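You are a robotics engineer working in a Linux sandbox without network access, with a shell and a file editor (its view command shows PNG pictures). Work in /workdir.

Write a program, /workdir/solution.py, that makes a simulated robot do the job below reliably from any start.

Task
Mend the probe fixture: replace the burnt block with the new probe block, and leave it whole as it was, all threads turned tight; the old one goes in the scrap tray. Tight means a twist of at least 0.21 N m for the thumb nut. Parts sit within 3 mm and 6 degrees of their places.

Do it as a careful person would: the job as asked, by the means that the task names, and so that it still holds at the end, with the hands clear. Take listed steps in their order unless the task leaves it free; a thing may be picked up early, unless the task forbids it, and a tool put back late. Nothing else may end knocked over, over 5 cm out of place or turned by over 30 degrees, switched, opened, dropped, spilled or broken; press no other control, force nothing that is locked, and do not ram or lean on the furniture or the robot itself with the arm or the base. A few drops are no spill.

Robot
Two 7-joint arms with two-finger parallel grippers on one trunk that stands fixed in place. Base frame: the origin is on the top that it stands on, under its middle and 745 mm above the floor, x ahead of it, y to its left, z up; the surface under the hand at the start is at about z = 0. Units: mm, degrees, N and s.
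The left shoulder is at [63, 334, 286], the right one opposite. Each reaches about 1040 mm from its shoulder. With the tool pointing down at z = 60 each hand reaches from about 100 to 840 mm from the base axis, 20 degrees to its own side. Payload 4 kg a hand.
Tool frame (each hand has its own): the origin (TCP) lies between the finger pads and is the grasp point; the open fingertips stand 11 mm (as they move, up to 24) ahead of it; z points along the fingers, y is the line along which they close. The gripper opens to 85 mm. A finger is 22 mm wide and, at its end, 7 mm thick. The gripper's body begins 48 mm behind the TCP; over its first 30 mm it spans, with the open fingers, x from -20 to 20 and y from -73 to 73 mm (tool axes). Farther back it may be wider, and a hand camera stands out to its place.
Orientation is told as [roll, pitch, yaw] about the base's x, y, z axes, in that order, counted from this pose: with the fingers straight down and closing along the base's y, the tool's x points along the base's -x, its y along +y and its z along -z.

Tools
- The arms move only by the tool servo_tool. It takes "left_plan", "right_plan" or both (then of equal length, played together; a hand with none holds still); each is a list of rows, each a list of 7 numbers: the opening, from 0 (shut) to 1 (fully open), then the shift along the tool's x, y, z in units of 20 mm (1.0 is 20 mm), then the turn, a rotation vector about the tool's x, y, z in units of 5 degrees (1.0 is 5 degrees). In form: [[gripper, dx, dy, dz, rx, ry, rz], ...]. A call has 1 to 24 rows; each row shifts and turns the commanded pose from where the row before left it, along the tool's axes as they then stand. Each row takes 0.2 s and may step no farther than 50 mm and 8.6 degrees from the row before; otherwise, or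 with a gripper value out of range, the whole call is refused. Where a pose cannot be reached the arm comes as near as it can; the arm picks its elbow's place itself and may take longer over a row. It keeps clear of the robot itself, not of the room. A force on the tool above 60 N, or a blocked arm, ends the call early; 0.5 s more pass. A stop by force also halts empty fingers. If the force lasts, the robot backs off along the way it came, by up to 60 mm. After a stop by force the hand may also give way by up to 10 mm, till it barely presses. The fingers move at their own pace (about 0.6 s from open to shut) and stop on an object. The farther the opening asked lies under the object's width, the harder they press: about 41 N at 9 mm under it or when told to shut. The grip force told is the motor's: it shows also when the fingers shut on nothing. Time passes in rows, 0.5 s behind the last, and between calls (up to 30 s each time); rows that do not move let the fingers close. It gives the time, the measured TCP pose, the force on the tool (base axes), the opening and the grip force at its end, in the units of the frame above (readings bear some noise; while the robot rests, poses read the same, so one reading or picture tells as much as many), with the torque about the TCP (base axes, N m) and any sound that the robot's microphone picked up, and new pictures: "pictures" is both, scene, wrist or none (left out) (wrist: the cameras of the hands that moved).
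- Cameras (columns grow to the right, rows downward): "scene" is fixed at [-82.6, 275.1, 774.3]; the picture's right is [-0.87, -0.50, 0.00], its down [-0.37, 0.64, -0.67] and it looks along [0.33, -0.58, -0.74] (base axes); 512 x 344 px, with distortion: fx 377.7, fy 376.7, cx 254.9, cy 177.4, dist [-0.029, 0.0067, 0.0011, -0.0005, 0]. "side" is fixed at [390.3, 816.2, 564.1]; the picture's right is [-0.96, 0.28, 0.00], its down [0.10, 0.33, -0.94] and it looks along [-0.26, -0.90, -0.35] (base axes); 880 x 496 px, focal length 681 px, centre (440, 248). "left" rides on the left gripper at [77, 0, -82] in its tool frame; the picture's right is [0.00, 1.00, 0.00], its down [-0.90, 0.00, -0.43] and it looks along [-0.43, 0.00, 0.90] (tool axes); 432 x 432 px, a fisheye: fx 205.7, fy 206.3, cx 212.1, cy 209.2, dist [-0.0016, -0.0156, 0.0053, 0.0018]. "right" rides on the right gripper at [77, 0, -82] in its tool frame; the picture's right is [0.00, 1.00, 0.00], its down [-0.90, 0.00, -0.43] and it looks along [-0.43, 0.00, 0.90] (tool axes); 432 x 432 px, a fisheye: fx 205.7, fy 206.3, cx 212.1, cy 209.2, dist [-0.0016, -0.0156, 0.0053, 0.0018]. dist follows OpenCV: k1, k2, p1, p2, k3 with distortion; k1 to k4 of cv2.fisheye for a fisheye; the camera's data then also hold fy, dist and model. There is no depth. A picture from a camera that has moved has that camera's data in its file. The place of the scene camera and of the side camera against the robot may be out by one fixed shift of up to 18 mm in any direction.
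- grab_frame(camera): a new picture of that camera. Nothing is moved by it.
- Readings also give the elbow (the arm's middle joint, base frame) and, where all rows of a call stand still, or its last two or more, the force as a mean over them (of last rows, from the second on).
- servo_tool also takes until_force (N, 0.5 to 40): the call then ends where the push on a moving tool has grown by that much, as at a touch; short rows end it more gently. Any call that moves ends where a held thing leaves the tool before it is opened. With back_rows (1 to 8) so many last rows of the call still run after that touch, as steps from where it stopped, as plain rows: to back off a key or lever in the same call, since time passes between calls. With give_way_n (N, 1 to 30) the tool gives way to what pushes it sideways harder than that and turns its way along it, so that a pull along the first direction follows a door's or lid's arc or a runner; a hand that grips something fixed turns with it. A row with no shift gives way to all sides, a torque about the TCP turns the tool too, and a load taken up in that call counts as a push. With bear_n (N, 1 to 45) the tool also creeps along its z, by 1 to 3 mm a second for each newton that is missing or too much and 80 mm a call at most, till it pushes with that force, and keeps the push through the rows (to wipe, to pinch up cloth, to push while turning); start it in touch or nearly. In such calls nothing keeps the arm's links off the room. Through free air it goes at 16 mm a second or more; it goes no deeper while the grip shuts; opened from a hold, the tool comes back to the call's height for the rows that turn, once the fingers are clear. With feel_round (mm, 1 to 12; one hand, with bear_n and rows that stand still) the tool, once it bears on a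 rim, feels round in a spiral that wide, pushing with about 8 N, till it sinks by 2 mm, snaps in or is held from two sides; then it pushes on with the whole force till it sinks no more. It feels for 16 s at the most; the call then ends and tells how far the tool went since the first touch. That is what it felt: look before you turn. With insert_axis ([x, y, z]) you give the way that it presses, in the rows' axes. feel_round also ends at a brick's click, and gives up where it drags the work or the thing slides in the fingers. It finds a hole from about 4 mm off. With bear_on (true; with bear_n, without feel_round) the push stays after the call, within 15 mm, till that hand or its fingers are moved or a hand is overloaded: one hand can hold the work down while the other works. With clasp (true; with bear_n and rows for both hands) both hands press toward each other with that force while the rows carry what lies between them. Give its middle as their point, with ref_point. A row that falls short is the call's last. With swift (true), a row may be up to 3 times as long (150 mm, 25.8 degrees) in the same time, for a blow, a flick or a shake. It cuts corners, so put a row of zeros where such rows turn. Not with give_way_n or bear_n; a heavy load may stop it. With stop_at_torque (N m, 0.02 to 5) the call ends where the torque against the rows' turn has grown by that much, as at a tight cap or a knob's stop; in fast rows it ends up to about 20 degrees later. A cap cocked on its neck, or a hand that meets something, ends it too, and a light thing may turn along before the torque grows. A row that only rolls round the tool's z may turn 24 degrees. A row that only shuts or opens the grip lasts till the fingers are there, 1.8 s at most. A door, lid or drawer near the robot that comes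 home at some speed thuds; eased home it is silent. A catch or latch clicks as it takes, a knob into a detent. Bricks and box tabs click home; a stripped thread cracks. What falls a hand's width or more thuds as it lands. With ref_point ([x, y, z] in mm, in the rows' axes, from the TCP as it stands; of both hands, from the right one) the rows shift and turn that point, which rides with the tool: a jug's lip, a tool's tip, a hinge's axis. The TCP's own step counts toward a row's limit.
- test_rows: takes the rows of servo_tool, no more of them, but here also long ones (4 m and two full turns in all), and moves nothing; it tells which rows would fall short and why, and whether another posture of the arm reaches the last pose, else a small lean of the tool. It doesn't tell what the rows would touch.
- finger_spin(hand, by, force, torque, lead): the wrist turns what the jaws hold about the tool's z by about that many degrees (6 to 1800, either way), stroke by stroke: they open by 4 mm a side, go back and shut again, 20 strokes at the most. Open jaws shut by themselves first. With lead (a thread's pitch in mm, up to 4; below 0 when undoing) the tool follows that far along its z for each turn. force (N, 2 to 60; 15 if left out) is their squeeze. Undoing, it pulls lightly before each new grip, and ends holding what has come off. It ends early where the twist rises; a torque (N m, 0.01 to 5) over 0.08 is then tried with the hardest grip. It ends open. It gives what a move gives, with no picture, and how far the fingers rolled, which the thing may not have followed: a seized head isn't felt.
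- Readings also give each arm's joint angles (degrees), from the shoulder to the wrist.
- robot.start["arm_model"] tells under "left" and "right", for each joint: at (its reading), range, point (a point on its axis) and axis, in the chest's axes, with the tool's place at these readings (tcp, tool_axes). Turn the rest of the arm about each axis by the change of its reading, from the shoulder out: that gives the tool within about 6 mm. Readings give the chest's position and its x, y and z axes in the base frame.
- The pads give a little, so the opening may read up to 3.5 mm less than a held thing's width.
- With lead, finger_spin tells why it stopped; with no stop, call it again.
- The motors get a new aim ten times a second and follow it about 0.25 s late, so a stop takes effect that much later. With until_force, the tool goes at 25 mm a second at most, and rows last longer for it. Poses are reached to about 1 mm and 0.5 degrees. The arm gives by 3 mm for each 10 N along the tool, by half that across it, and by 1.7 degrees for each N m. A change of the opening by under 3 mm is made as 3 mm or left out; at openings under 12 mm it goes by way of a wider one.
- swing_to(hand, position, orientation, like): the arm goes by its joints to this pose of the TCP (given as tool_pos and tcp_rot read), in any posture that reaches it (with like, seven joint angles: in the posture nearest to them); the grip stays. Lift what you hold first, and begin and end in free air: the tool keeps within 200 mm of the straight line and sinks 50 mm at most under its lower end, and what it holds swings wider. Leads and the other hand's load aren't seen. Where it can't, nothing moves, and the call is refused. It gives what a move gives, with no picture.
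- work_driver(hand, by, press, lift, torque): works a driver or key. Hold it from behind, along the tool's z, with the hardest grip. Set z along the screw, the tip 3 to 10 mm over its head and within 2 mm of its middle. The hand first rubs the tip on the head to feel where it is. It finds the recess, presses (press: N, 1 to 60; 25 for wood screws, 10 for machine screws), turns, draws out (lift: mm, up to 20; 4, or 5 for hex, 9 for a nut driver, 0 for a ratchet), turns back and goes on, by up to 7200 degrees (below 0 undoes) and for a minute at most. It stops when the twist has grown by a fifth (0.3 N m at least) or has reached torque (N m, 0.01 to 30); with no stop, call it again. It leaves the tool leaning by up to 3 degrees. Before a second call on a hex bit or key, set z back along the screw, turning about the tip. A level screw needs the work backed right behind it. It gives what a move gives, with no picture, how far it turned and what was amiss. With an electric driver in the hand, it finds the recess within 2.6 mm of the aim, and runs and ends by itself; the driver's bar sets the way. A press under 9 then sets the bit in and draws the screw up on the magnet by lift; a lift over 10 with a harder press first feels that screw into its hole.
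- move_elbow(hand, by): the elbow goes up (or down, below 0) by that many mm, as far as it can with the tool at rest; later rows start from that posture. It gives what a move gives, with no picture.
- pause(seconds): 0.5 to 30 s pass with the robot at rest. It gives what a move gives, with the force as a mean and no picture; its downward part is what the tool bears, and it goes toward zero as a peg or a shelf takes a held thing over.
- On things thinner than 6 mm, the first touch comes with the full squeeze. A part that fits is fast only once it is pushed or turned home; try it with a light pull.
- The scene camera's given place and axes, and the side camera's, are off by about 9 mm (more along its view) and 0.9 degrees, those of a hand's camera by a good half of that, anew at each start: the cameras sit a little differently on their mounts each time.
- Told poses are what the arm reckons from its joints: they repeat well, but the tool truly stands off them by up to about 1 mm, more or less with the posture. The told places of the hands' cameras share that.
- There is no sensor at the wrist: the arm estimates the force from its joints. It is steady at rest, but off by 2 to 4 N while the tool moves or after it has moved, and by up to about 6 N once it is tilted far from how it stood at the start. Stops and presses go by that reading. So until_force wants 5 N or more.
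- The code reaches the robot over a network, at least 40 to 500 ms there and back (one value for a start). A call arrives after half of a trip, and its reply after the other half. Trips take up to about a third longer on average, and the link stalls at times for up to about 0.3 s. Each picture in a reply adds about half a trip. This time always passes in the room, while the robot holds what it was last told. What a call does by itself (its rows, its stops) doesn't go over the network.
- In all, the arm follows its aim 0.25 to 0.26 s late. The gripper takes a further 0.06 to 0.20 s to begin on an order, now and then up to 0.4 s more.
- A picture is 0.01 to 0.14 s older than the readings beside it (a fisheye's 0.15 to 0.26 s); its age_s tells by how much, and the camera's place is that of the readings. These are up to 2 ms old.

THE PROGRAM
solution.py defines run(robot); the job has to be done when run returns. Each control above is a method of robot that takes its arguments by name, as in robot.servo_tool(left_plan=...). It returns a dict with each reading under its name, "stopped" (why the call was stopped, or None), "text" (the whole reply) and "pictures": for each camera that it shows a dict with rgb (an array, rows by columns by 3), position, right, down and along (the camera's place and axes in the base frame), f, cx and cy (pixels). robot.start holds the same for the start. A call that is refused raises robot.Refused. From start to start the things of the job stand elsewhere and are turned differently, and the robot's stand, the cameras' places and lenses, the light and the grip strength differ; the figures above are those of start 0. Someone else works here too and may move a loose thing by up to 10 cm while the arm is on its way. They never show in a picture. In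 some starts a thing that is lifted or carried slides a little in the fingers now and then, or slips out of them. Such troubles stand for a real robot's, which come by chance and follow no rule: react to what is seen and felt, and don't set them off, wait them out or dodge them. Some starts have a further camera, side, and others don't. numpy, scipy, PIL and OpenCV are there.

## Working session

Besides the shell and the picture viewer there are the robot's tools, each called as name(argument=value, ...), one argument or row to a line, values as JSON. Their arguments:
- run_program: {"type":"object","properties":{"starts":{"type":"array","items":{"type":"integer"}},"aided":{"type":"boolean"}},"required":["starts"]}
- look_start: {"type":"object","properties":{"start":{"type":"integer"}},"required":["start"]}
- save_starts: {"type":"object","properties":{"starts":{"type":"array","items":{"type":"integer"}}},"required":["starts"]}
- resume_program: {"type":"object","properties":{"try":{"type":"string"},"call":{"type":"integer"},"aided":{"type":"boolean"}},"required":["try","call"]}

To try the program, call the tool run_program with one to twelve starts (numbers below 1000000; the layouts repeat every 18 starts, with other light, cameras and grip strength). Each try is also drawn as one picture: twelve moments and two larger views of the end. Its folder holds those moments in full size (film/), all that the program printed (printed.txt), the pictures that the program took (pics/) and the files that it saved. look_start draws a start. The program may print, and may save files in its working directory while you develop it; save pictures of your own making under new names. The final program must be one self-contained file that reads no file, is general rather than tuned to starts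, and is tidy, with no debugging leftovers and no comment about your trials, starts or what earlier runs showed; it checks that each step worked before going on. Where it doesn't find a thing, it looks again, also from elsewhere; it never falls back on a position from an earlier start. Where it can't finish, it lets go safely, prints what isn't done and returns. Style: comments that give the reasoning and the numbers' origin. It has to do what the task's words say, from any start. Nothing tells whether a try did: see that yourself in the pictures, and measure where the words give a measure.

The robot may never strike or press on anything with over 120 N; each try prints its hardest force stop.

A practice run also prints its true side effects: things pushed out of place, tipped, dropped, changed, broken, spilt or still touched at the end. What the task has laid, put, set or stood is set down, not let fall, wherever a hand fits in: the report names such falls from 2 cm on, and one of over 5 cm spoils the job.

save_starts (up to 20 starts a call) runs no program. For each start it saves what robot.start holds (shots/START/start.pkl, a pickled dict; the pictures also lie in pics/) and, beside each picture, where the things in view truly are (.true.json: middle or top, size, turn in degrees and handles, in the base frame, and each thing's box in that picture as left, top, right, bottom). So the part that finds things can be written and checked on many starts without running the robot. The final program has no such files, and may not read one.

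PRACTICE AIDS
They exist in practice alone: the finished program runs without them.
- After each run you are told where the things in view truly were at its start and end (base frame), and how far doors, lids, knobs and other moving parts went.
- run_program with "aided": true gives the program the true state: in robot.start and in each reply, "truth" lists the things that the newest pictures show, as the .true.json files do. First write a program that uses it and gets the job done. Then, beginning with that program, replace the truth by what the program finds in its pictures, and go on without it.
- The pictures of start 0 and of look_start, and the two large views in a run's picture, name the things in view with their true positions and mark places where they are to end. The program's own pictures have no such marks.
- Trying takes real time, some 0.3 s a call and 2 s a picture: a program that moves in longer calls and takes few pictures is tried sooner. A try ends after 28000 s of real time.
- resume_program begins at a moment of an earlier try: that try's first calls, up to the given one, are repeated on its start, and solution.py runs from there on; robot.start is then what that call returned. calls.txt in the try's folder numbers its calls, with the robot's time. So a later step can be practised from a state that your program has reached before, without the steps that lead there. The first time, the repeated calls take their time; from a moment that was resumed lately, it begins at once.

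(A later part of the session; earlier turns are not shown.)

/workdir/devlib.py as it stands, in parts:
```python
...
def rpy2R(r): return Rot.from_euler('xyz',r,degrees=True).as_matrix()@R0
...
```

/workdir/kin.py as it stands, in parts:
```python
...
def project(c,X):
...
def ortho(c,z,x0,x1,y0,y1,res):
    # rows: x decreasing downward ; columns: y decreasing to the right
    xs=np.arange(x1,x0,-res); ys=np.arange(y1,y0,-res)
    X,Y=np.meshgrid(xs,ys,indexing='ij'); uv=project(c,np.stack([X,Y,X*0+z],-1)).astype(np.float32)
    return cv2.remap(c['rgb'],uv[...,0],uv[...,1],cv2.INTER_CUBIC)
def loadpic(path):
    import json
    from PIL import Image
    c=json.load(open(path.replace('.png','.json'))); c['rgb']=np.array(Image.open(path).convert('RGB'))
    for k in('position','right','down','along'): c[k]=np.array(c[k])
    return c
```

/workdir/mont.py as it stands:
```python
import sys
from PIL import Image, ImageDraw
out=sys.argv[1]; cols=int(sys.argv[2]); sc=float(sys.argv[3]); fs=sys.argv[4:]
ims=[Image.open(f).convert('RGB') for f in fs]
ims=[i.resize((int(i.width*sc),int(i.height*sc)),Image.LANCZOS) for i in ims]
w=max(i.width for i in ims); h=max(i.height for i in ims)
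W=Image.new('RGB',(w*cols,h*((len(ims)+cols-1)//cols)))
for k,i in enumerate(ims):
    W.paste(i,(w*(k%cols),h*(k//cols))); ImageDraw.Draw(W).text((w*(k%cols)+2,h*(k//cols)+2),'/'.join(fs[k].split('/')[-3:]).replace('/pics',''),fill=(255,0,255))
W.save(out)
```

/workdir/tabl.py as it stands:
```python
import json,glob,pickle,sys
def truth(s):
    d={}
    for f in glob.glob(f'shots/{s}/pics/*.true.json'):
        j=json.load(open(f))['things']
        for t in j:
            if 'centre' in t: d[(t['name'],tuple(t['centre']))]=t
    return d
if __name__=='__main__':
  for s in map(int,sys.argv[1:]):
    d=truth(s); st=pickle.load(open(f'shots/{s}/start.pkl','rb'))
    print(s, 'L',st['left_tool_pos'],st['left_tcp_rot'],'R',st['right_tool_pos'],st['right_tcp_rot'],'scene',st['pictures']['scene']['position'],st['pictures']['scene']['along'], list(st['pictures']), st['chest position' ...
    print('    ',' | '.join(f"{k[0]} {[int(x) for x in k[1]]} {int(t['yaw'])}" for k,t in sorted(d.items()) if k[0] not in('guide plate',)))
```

View /tmp/m.png

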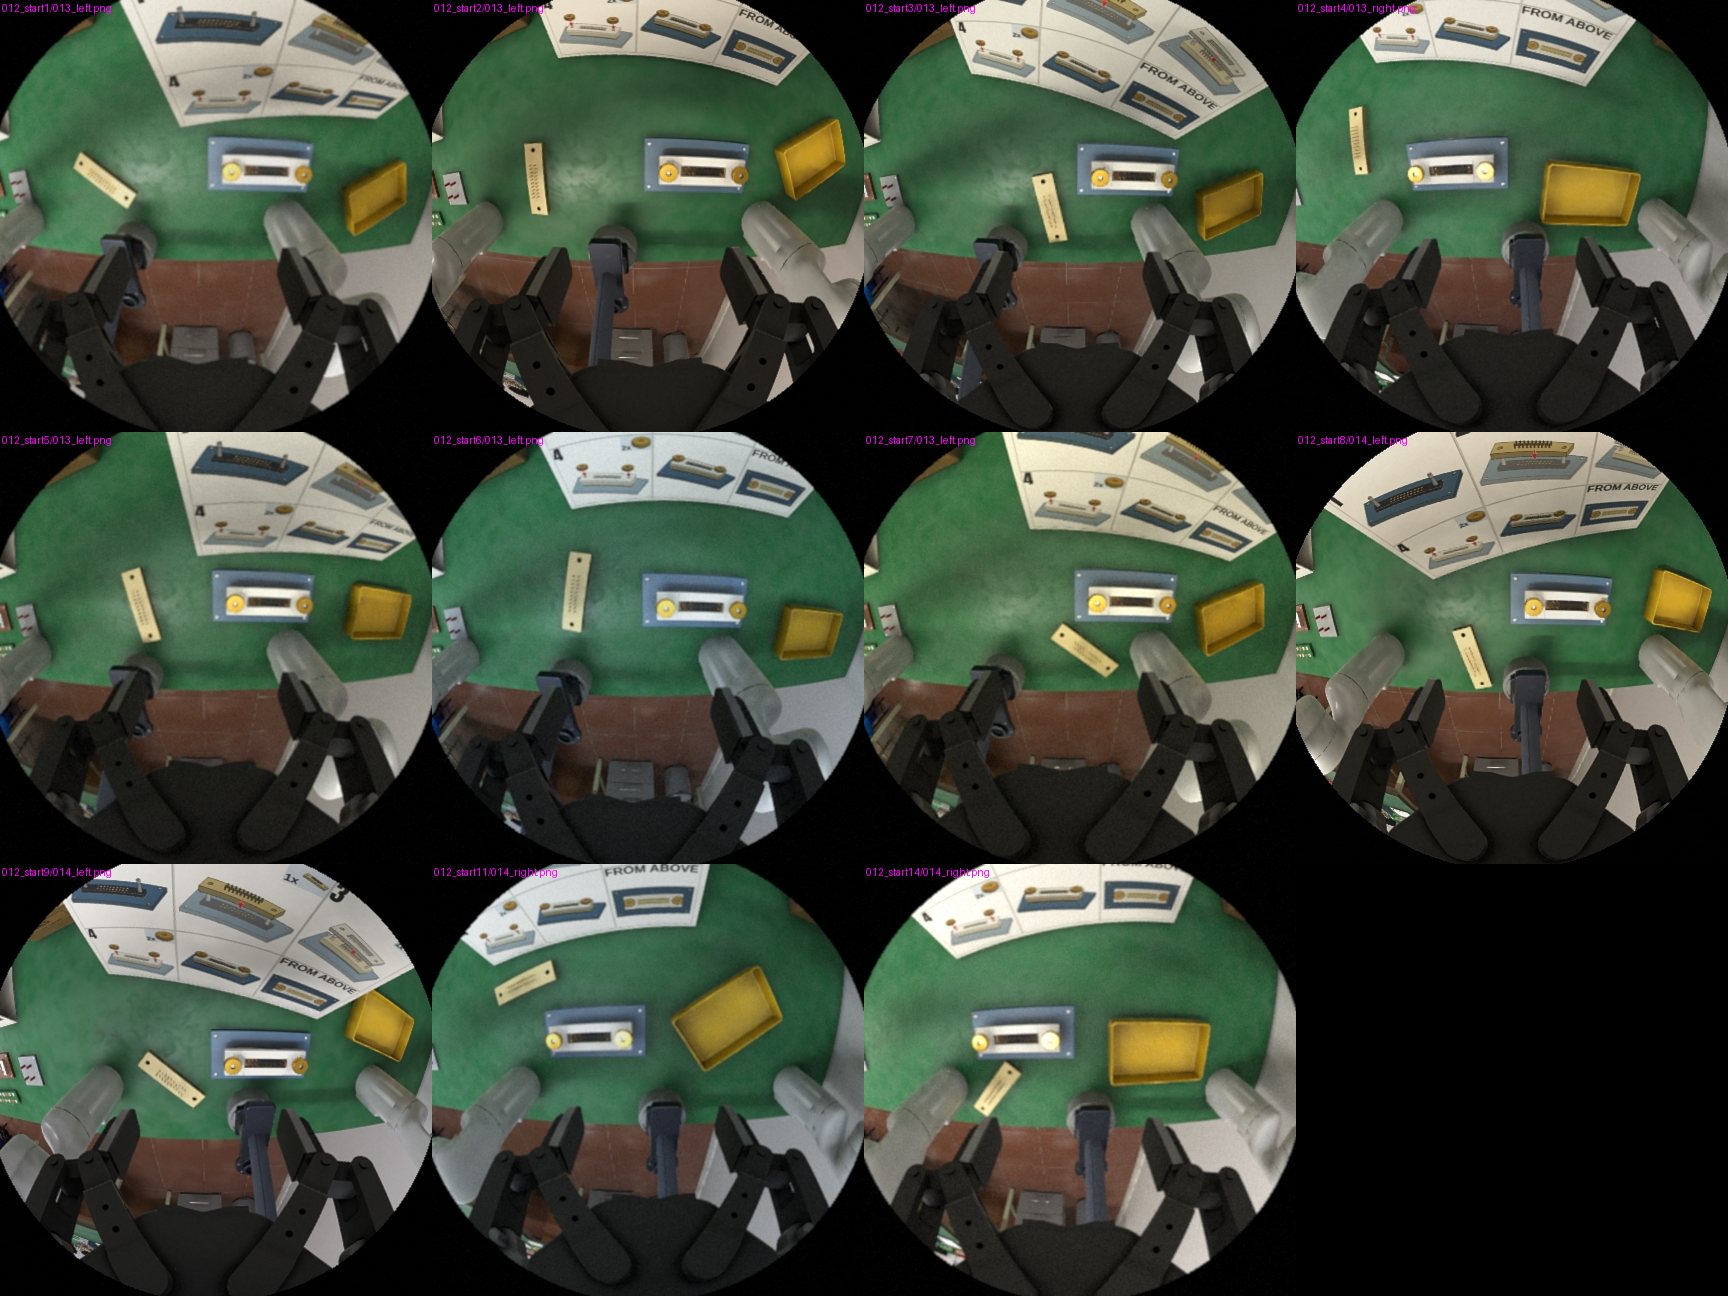

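View /tmp/m2.png

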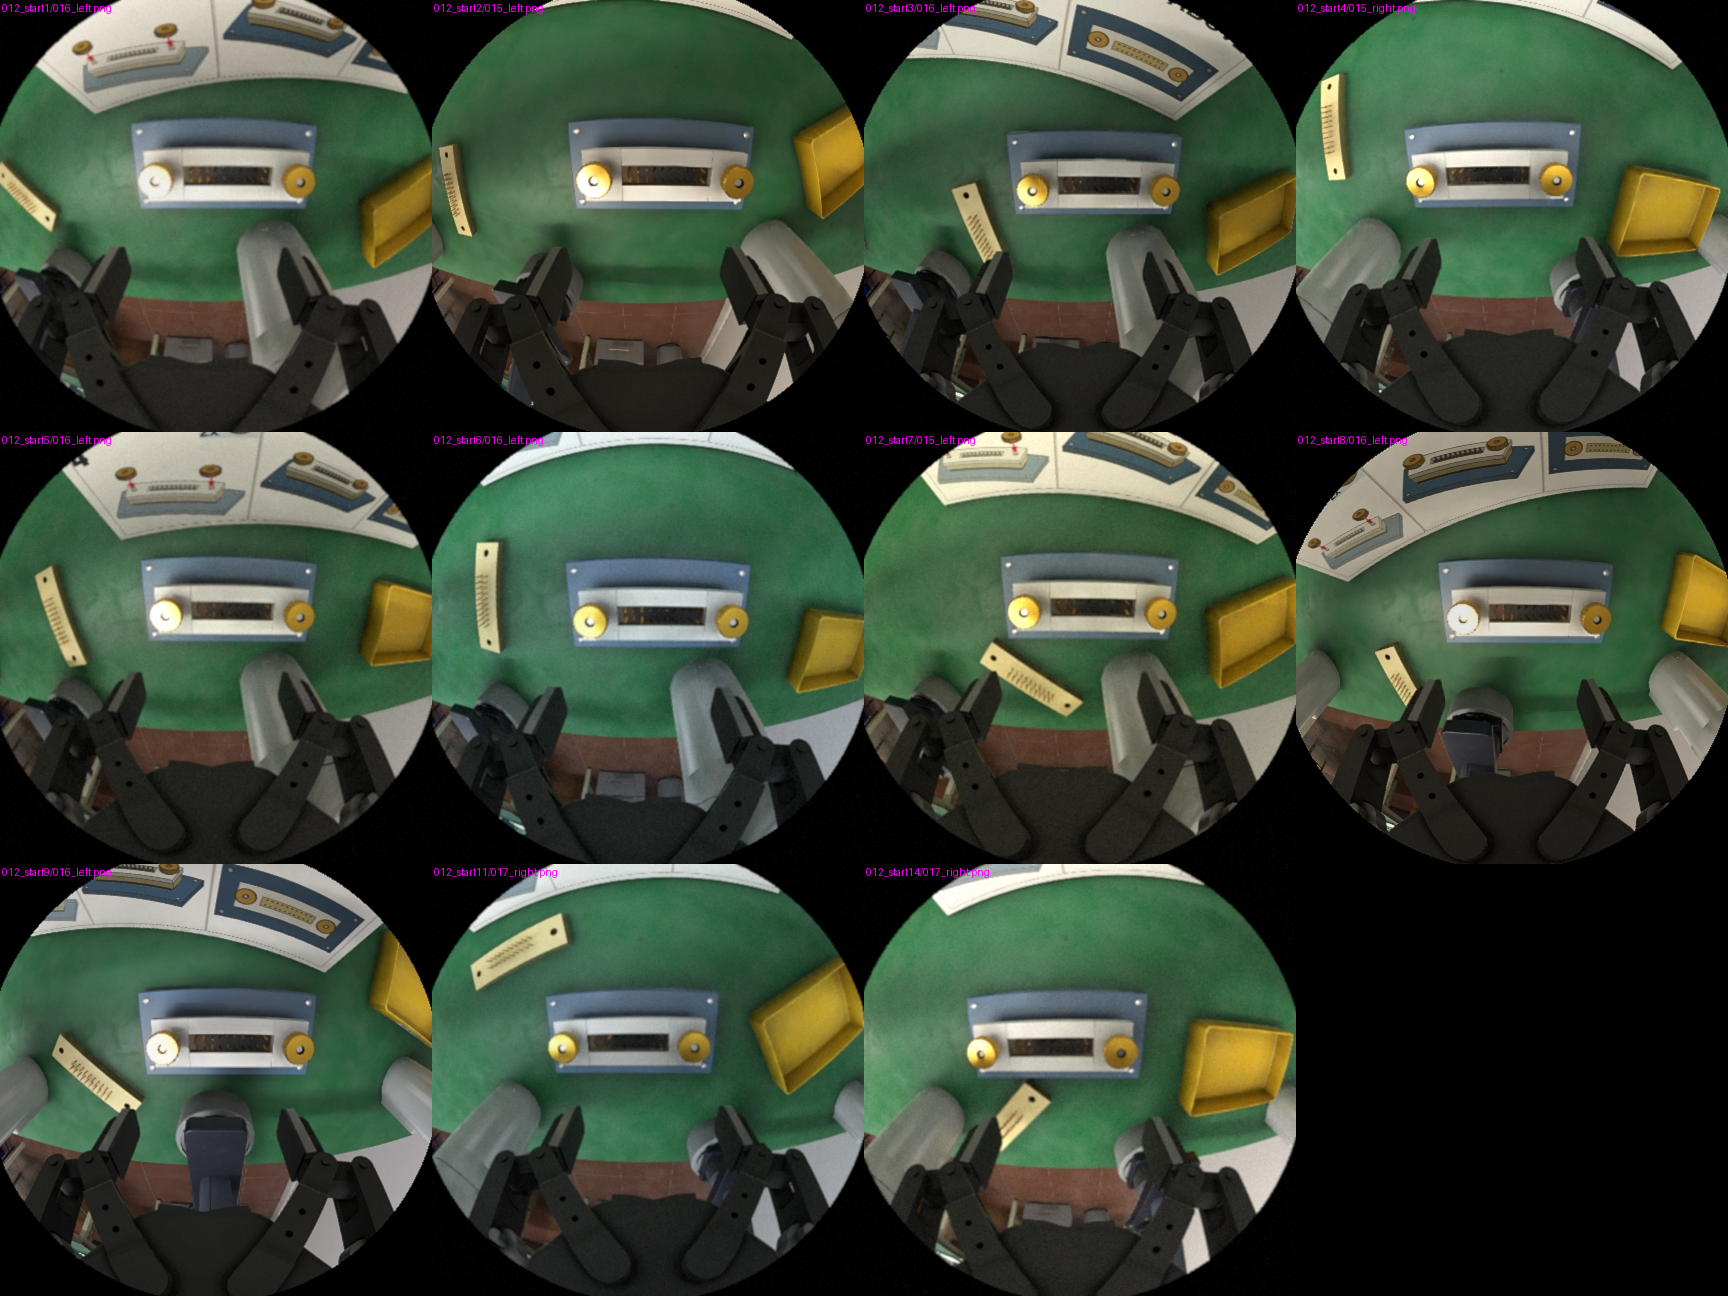

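```bash
cd /workdir; ls runs/012_start9 runs/012_start9/film; python mont.py /tmp/m.png 3 1 runs/012_start9/pics/000_scene.png runs/012_start8/pics/000_scene.png runs/012_start4/pics/000_scene.png runs/012_start9/pics/004_right.png runs/012_start8/pics/004_right.png runs/012_start9/pics/009_left.png; grep -n "park" runs/012_start{8,9}/printed.txt
```

```text
runs/012_start9:
calls.txt
film
film.png
p000.pkl
p001.pkl
p002.pkl
p003.pkl
p004.pkl
p005.pkl
p006.pkl
p007.pkl
p008.pkl
pics
printed.txt
solution.py

runs/012_start9/film:
00_0s.png
01_5s.png
02_5s.png
03_12s.png
04_19s.png
05_19s.png
06_24s.png
07_24s.png
08_31s.png
09_38s.png
10_38s.png
11_39s.png
runs/012_start8/printed.txt:4:park right t 10.3 [61.3, -626.6, 361.8] [-1.1, 0.0, -7.1] F [4.4, 12.2, 5.9] T [-0.99, 0.26, 0.53] w 84.4 0.0 q [-2.4, -18.3, 66.7, 100.9, 17.3, 85.8, -120.2] el [-67.1, -333.9, 687.0] stop None
runs/012_start9/printed.txt:4:park right t 9.9 [195.0, -554.7, 352.8] [6.0, 7.2, -3.0] F [-1.0, -1.5, -1.5] T [0.05, 0.01, 0.01] w 85.3 0.1 q [24.5, -6.9, 74.9, 100.4, 7.7, 90.7, -134.1] el [24.1, -357.0, 704.0] stop stopped (right hand): the arm was blocked (forearm on something outside); the commanded pose is now the measured oneTraceback (most recent call last):
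  File "/workdir/mont.py", line 4, in <module>
    ims=[Image.open(f).convert('RGB') for f in fs]
         ~~~~~~~~~~^^^
    fp = builtins.open(filename, "rb")
FileNotFoundError: [Errno 2] No such file or directory: 'runs/012_start8/pics/004_right.png'
```

View /tmp/m.png

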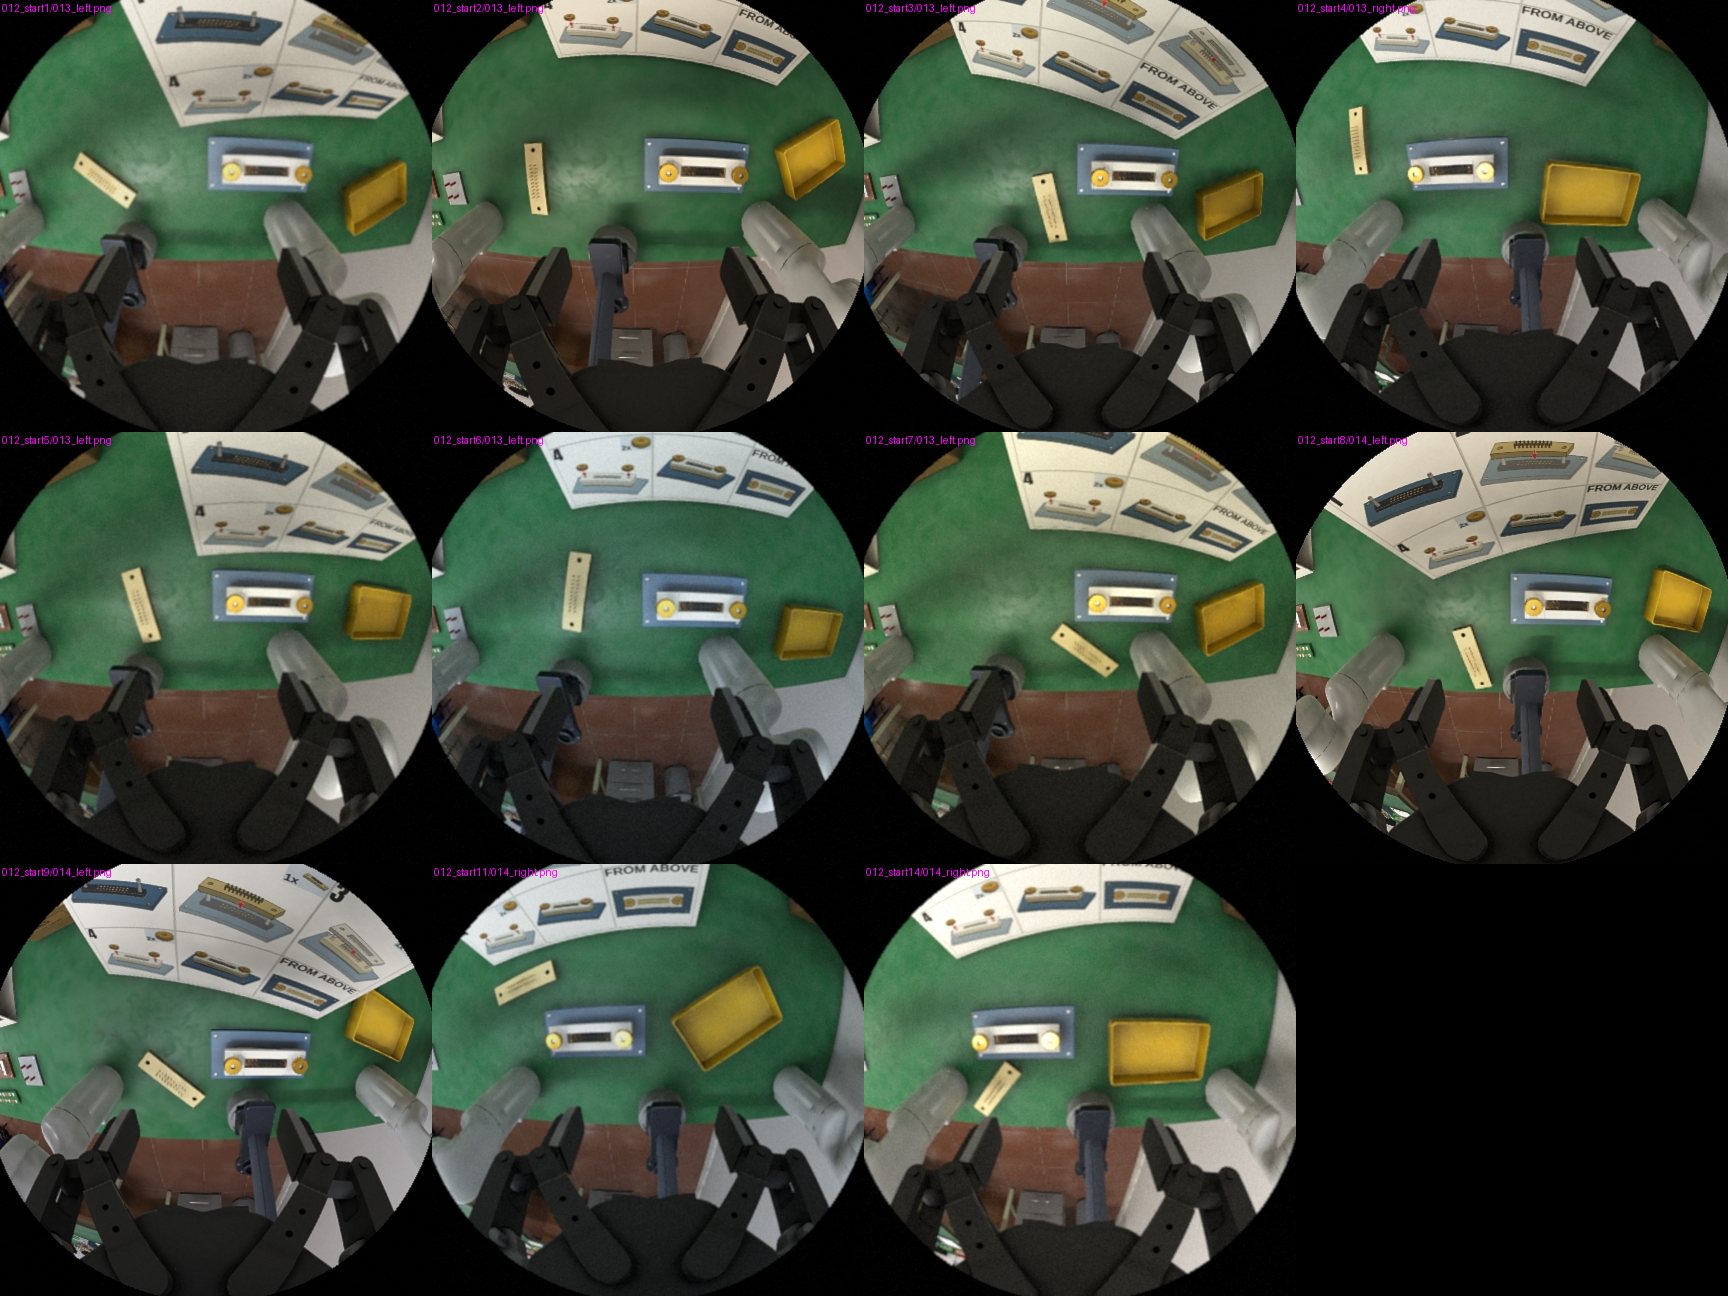

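```bash
cd /workdir; cat > /tmp/o.py <<'E'
import sys,glob; sys.path.insert(0,'/workdir')
from kin import *
from PIL import Image
ims=[]
for s in (9,8,0):
    f=[f for f in sorted(glob.glob(f'runs/012_start{s}/pics/*_right.png')) if '000_' not in f][0]
    c=loadpic(f); o=ortho(c,0,-200,750,-1050,300,2.5).copy()
    for y in range(-1000,301,100): cv2.line(o,(int((300-y)/2.5),0),(int((300-y)/2.5),8),(255,0,0)); cv2.putText(o,str(y//100),(int((300-y)/2.5)-8,20),0,.35,(255,0,0))
    ims.append(o)
a=np.hstack(ims); b=np.hstack([cv2.resize(np.array(Image.open(f).convert('RGB')),(540,363)) for f in ['runs/012_start9/film/02_5s.png','runs/012_start9/film/03_12s.png','runs/012_start8/film/03_12s.png' if 0 else sorted(glob.glob('runs/012_start8/film/*'))[4]]])
Image.fromarray(np.vstack([a,b])).save('/tmp/m.png')
E
python /tmp/o.py
```

```text
(no output)
```

View /tmp/m.png

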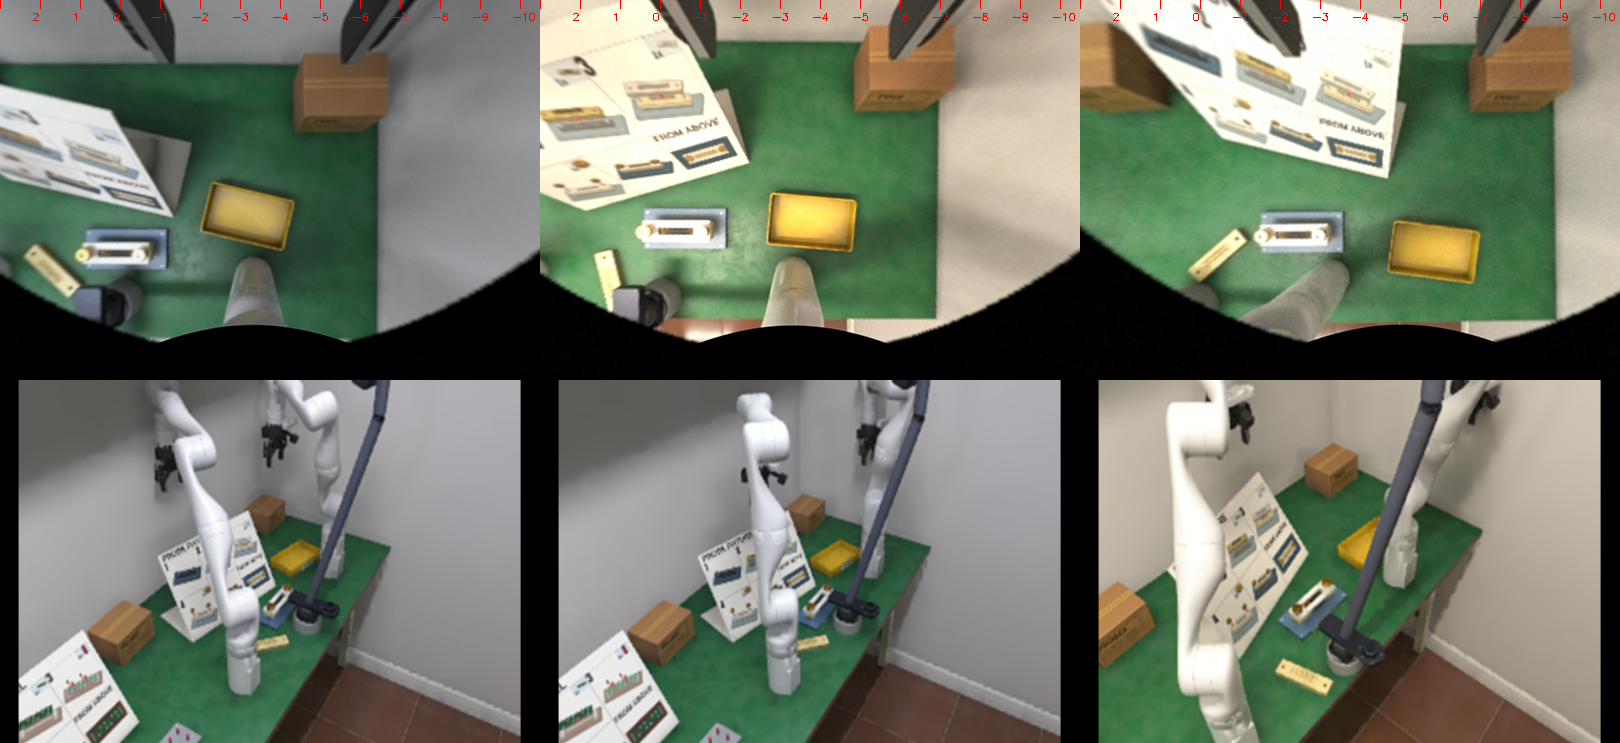

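```bash
cd /workdir
ls runs/008_start0/pics/*.png runs/007_start0/pics/*.png runs/004_start0/pics/*.png | tr '\n' ' '; cat runs/012_start3/pics/016_left.json; python - <<'E'
import sys; sys.path.insert(0,'/workdir')
from kin import *
import pickle
st=pickle.load(open('shots/3/start.pkl','rb')); print(st.keys()); print({k:v for k,v in st['pictures']['left'].items() if k!='rgb'})
import glob
for s in (3,8,14):
    f=[f for f in sorted(glob.glob(f'runs/012_start{s}/pics/*.png')) if '000_' not in f][4]
    c=loadpic(f); 
    fx,fy={3:(177,-265),8:(177,-65),14:(177,135)}[s]
    u,v=project(c,[fx+50,fy,12]).astype(int); print(s,'base far edge'); print(c['rgb'][v-7:v+8,u].T)
E
```

```text
runs/004_start0/pics/041_left.png runs/004_start0/pics/042_side.png runs/004_start0/pics/044_left.png runs/004_start0/pics/045_side.png runs/004_start0/pics/046_side.png runs/004_start0/pics/048_left.png runs/004_start0/pics/049_side.png runs/007_start0/pics/100_side.png runs/007_start0/pics/144_left.png runs/007_start0/pics/146_left.png runs/007_start0/pics/148_left.png runs/007_start0/pics/151_left.png runs/007_start0/pics/152_side.png runs/007_start0/pics/159_left.png runs/007_start0/pics/161_left.png runs/007_start0/pics/163_left.png runs/007_start0/pics/165_left.png runs/007_start0/pics/171_left.png runs/007_start0/pics/172_side.png runs/007_start0/pics/179_left.png runs/007_start0/pics/181_left.png runs/007_start0/pics/183_left.png runs/007_start0/pics/184_side.png runs/008_start0/pics/185_side.png runs/008_start0/pics/189_left.png runs/008_start0/pics/192_left.png runs/008_start0/pics/195_left.png runs/008_start0/pics/229_left.png runs/008_start0/pics/237_left.png runs/008_start0/pics/243_left.png runs/008_start0/pics/271_left.png runs/008_start0/pics/273_left.png runs/008_start0/pics/278_left.png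 {"position": [232.9, -245.0, 230.8], "right": [-0.0044, -1.0, -0.003], "down": [-0.9019, 0.0026, 0.4318], "along": [-0.4318, 0.0046, -0.9019], "f": 205.7, "cx": 212.1, "cy": 209.2, "fy": 206.3, "dist": [-0.0016, -0.0156, 0.0053, 0.0018], "model": "fisheye", "age_s": 0.162}dict_keys(['stopped', 'text', 'time', 'left_tool_pos', 'left_tcp_rot', 'left_wrist_force', 'left_ft_torque', 'left_grip_width', 'left_grasp_force', 'left_joint angles', 'left_elbow', 'right_tool_pos', 'right_tcp_rot', 'right_wrist_force', 'right_ft_torque', 'right_grip_width', 'right_grasp_force', 'right_joint angles', 'right_elbow', 'chest position', 'chest axes', 'pictures', 'arm_model'])
{'position': array([378. , -63.6, 453. ]), 'right': array([-0.0011,  1.    , -0.0013]), 'down': array([0.9026, 0.0016, 0.4305]), 'along': array([ 4.305e-01, -7.000e-04, -9.026e-01]), 'f': 205.7, 'cx': 212.1, 'cy': 209.2, 'fy': 206.3, 'dist': array([-0.0016, -0.0156,  0.0053,  0.0018]), 'model': 'fisheye', 'age_s': 0.161}
3 base far edge
[[40 39 39 38 38 37 37 41 42 39 38 39 37 37 35]
 [64 63 63 61 60 57 58 60 59 56 54 54 53 52 51]
 [44 44 44 41 42 39 40 42 44 40 39 39 39 42 47]]
8 base far edge
[[40 40 38 36 36 35 34 35 33 31 35 49 59 61 60]
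 [64 64 62 59 57 55 53 53 50 47 49 63 72 73 72]
 [41 41 40 38 37 36 34 35 33 36 47 67 78 79 78]]
14 base far edge
[[ 64  59  60  56  58  59  60  56  57  55  66  82  91  94  96]
 [ 92  88  91  85  83  84  85  79  81  77  86 102 110 113 114]
 [ 67  63  66  63  64  65  65  63  65  72  92 115 125 127 127]]
```

```bash
cd /workdir; python - <<'E'
from PIL import Image
fs=['007_start0/pics/144_left','007_start0/pics/146_left','007_start0/pics/161_left','007_start0/pics/165_left','007_start0/pics/181_left','008_start0/pics/192_left','008_start0/pics/195_left','008_start0/pics/237_left','008_start0/pics/243_left','008_start0/pics/271_left','008_start0/pics/273_left','008_start0/pics/278_left']
W=Image.new('RGB',(6*280,2*440))
for k,f in enumerate(fs):
    i=Image.open(f'runs/{f}.png').crop((102,40,326,392)).resize((280,440),Image.LANCZOS); W.paste(i,(280*(k%6),440*(k//6)))
W.save('/tmp/m.png')
E
```

```text
(no output)
```

View /tmp/m.png

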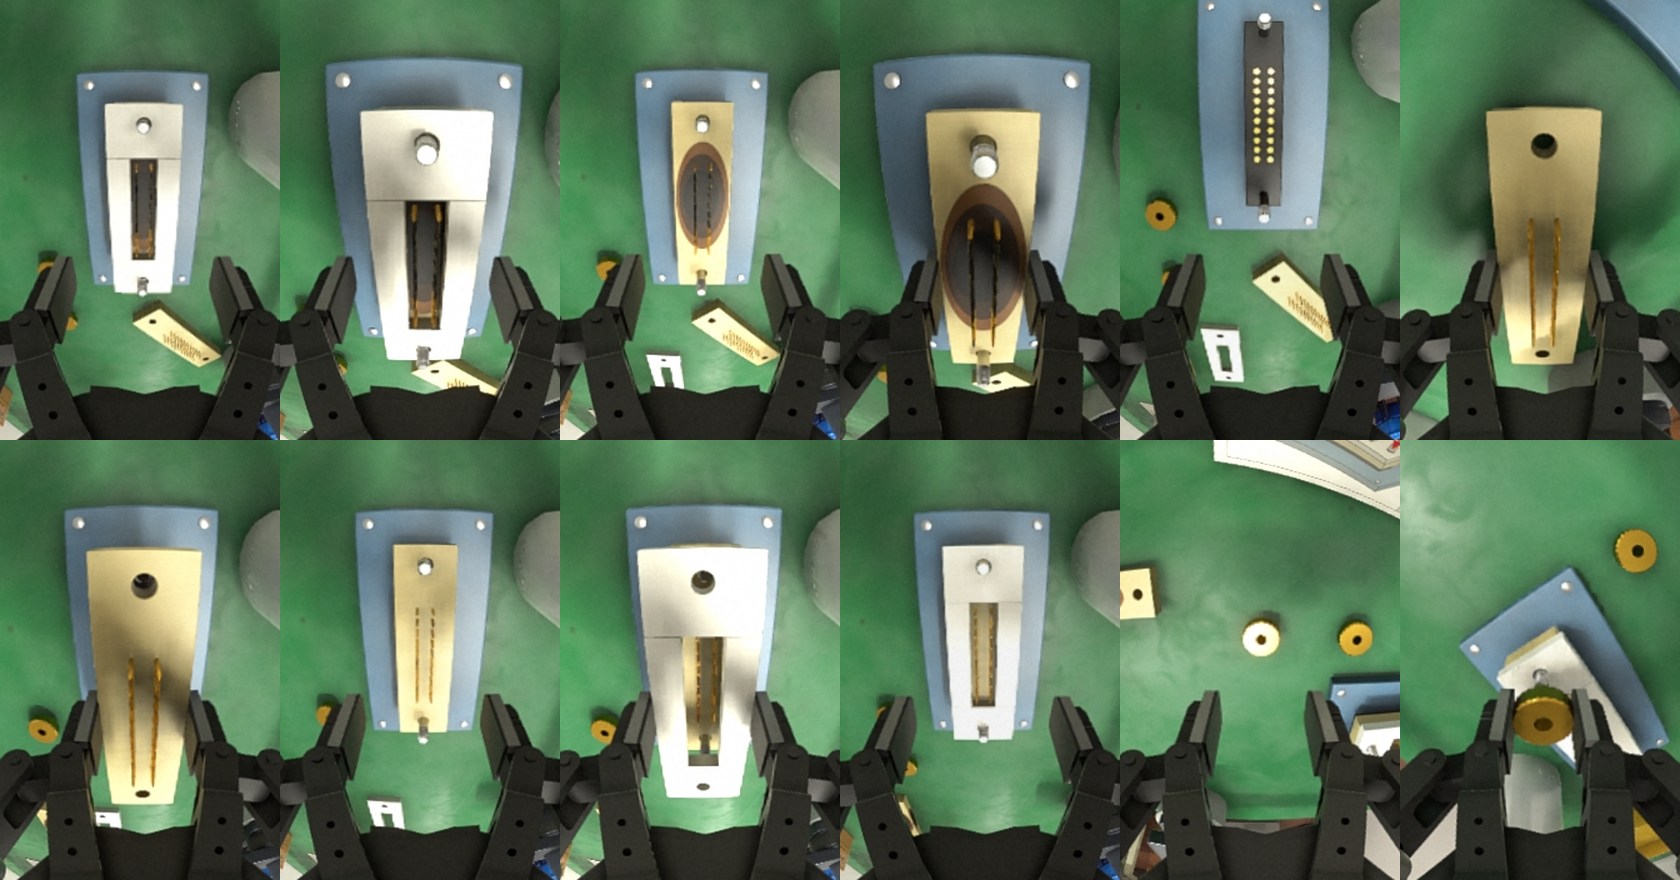

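```bash
cd /workdir; cat > /tmp/col.py <<'E'
import sys,glob,pickle; sys.path.insert(0,'/workdir')
from kin import *
from tabl import truth
import collections
D=collections.defaultdict(list)
for s in [0,1,2,3,4,5,6,7,8,9,11,14]:
    T={k[0]:t for k,t in truth(s).items()}
    for i in range(9):
        c,last=pickle.load(open(f'runs/012_start{s}/p{i:03d}.pkl','rb'))
        for t in last['truth']:
            if 'centre' in t: T[t['name']]=t
        im=cv2.GaussianBlur(c['rgb'].astype(np.float32),(0,0),1)+1
        g=(im[...,1]>1.2*im[...,0])&(im[...,1]>1.2*im[...,2])&(im[...,1]>25); mat=np.median(im[g],0)
        D['matmed'].append([np.log(mat[0]/mat[1]),np.log(mat[2]/mat[1]),np.log(mat[1]/100)])
        def add(n,t,pts):
            a=np.radians(t['yaw']); R=np.array([[np.cos(a),-np.sin(a),0],[np.sin(a),np.cos(a),0],[0,0,1]])
            P=np.array(pts,float)@R.T+[*t['centre'][:2],0]
            for (u,v),p in zip(project(c,P),P):
                if v<230 and np.hypot(u-212,v-209)<190 and np.linalg.norm(p-c['position'])<480:
                    q=im[int(v+.5),int(u+.5)]; D[n].append([np.log(q[0]/q[1]),np.log(q[2]/q[1]),np.log(q[1]/mat[1])])
        f=T['guide plate']; 
        if i in(3,4,6):
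            add('plate',f,[[0,17,50],[0,-17,50],[30,17,50],[-30,-17,50]]); add('base',f,[[0,40,12],[50,40,12],[-50,40,12]])
        add('block',T['probe block'],[[45,0,16],[-45,0,16]])
        if 'scrap tray' in T: add('tray',T['scrap tray'],[[0,0,4],[40,10,4],[-40,-10,4]])
        add('mat',f,[[x,75,0] for x in(-80,-40,0,40,80)]+[[125,0,0],[-125,0,0]])
for k,v in D.items():
    v=np.array(v); print(k,len(v)); print(np.round(np.percentile(v,[2,10,50,90,98],axis=0).T,2))
E
python /tmp/col.py
```

```text
matmed 108
[[-0.65 -0.62 -0.54 -0.49 -0.47]
 [-0.48 -0.46 -0.41 -0.32 -0.3 ]
 [-0.26 -0.12  0.01  0.16  0.24]]
block 97
[[ 0.    0.01  0.07  0.1   0.11]
 [-0.43 -0.38 -0.3  -0.23 -0.18]
 [ 0.47  0.57  0.72  0.82  0.86]]
mat 583
[[-0.7  -0.6  -0.48 -0.33  0.02]
 [-0.53 -0.47 -0.36 -0.25 -0.17]
 [-0.38 -0.2   0.02  0.22  0.38]]
plate 144
[[-0.05 -0.03  0.01  0.03  0.05]
 [-0.14 -0.11 -0.07 -0.    0.01]
 [ 0.48  0.59  0.74  0.9   0.95]]
base 108
[[-0.28 -0.24 -0.18 -0.11 -0.09]
 [-0.    0.06  0.11  0.19  0.22]
 [-0.33 -0.18  0.05  0.21  0.25]]
tray 49
[[ 0.15  0.16  0.21  0.25  0.26]
 [-1.43 -1.35 -1.17 -1.04 -0.62]
 [ 0.15  0.23  0.44  0.6   0.8 ]]
```

```bash
cd /workdir; python - <<'E'
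import json,pickle,numpy as np
j=json.load(open('shots/3/pics/000_scene.true.json'))
for t in j['things']: print(t)
print([k for k in j if k!='things'])
st=pickle.load(open('shots/3/start.pkl','rb'))
for h in('left','right'): print(st['arm_model'][h]['range'], np.round(st['arm_model'][h]['point'][1],1))
for s in (0,3,9,14):
    st=pickle.load(open(f'shots/{s}/start.pkl','rb'))
    import sys; sys.path.insert(0,'.'); from devlib import *
    for h in('left','right'):
        c=st['pictures'][h]; R=rpy2R(st[h+'_tcp_rot']); print(s,h,np.round(R.T@(c['position']-st[h+'_tool_pos']),1),np.round(R.T@c['along'],3),c['f'],c['cx'],c['cy'])
E
python - <<'E'
from PIL import Image
import glob
fs=['/workdir/runs/007_start0/pics/100_side.png','/workdir/runs/007_start0/pics/152_side.png','/workdir/runs/004_start0/pics/046_side.png']
W=Image.new('RGB',(1500,620))
for k,f in enumerate(fs): W.paste(Image.open(f).crop((330,120,630,492)).resize((500,620),Image.LANCZOS),(500*k,0))
W.save('/tmp/m.png')
E
```

```text
{'name': 'probe block', 'centre': [94.0, -112.0, 15.0], 'size': [150.0, 40.0, 30.0], 'yaw': 10.0, 'tilt': 0, 'foot_top_z': [0.0, 30.0], 'box': [236, 256, 299, 291]}
{'name': 'guide plate', 'centre': [177.0, -265.0, 45.0], 'size': [150.0, 48.0, 10.0], 'yaw': -90.0, 'tilt': 0, 'foot_top_z': [40.0, 50.0], 'box': [246, 184, 288, 233]}
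{'name': 'thumb nut', 'centre': [177.0, -203.0, 58.0], 'size': [30.0, 30.0, 16.0], 'yaw': -90.0, 'tilt': 0, 'foot_top_z': [50.0, 66.0], 'box': [251, 216, 262, 228]}
{'name': 'thumb nut', 'centre': [177.0, -327.0, 58.0], 'size': [30.0, 30.0, 16.0], 'yaw': -90.0, 'tilt': 0, 'foot_top_z': [50.0, 66.0], 'box': [273, 183, 284, 193]}
{'name': 'burnt block', 'centre': [177.0, -265.0, 39.0], 'size': [150.0, 40.0, 30.0], 'yaw': -90.0, 'tilt': 0, 'foot_top_z': [24.0, 54.0], 'box': [247, 195, 286, 235]}
{'name': 'scrap tray', 'top': [117.0, -540.0, 4.0], 'size': [188.0, 108.0], 'yaw': -69.0}
{'name': 'leaflet', 'centre': [404.0, -191.0, 133.0], 'size': [420.0, 193.0, 265.0], 'yaw': -109.0, 'tilt': 0, 'foot_top_z': [0.0, 265.0], 'box': [73, 90, 262, 270]}
{'name': 'small probe carton', 'centre': [547.0, 155.0, 50.0], 'size': [180.0, 130.0, 100.0], 'yaw': -86.0, 'tilt': 0, 'foot_top_z': [0.0, 100.0], 'box': [14, 223, 102, 299]}
{'name': 'small pin carton', 'centre': [537.0, -765.0, 50.0], 'size': [180.0, 130.0, 100.0], 'yaw': -89.0, 'tilt': 0, 'foot_top_z': [0.0, 100.0], 'box': [220, 49, 271, 101]}
['time_s']
[[-175.0, 175.0], [-126.0, 126.0], [-175.0, 175.0], [2.0, 145.0], [-175.0, 175.0], [-117.0, 117.0], [-175.0, 175.0]] [ 64.  333.6   0. ]
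[[-175.0, 175.0], [-126.0, 126.0], [-175.0, 175.0], [2.0, 145.0], [-175.0, 175.0], [-117.0, 117.0], [-175.0, 175.0]] [  60.7 -335.3    0. ]
0 left [ 76.8  -0.1 -81.4] [-0.432  0.002  0.902] 205.7 212.1 209.2
0 right [ 76.9   0.1 -81.2] [-0.432  0.001  0.902] 205.7 212.1 209.2
3 left [ 77.2   0.6 -81.4] [-0.43  -0.001  0.903] 205.7 212.1 209.2
3 right [ 77.   -0.2 -81.5] [-0.431 -0.     0.902] 205.7 212.1 209.2
9 left [ 77.1   0.3 -80.9] [-0.431  0.001  0.903] 205.7 212.1 209.2
9 right [ 76.9  -0.  -81.2] [-0.431  0.     0.902] 205.7 212.1 209.2
14 left [ 76.8  -0.2 -81.5] [-0.431  0.001  0.902] 205.7 212.1 209.2
14 right [ 76.9   0.1 -81.2] [-0.431  0.001  0.902] 205.7 212.1 209.2
```

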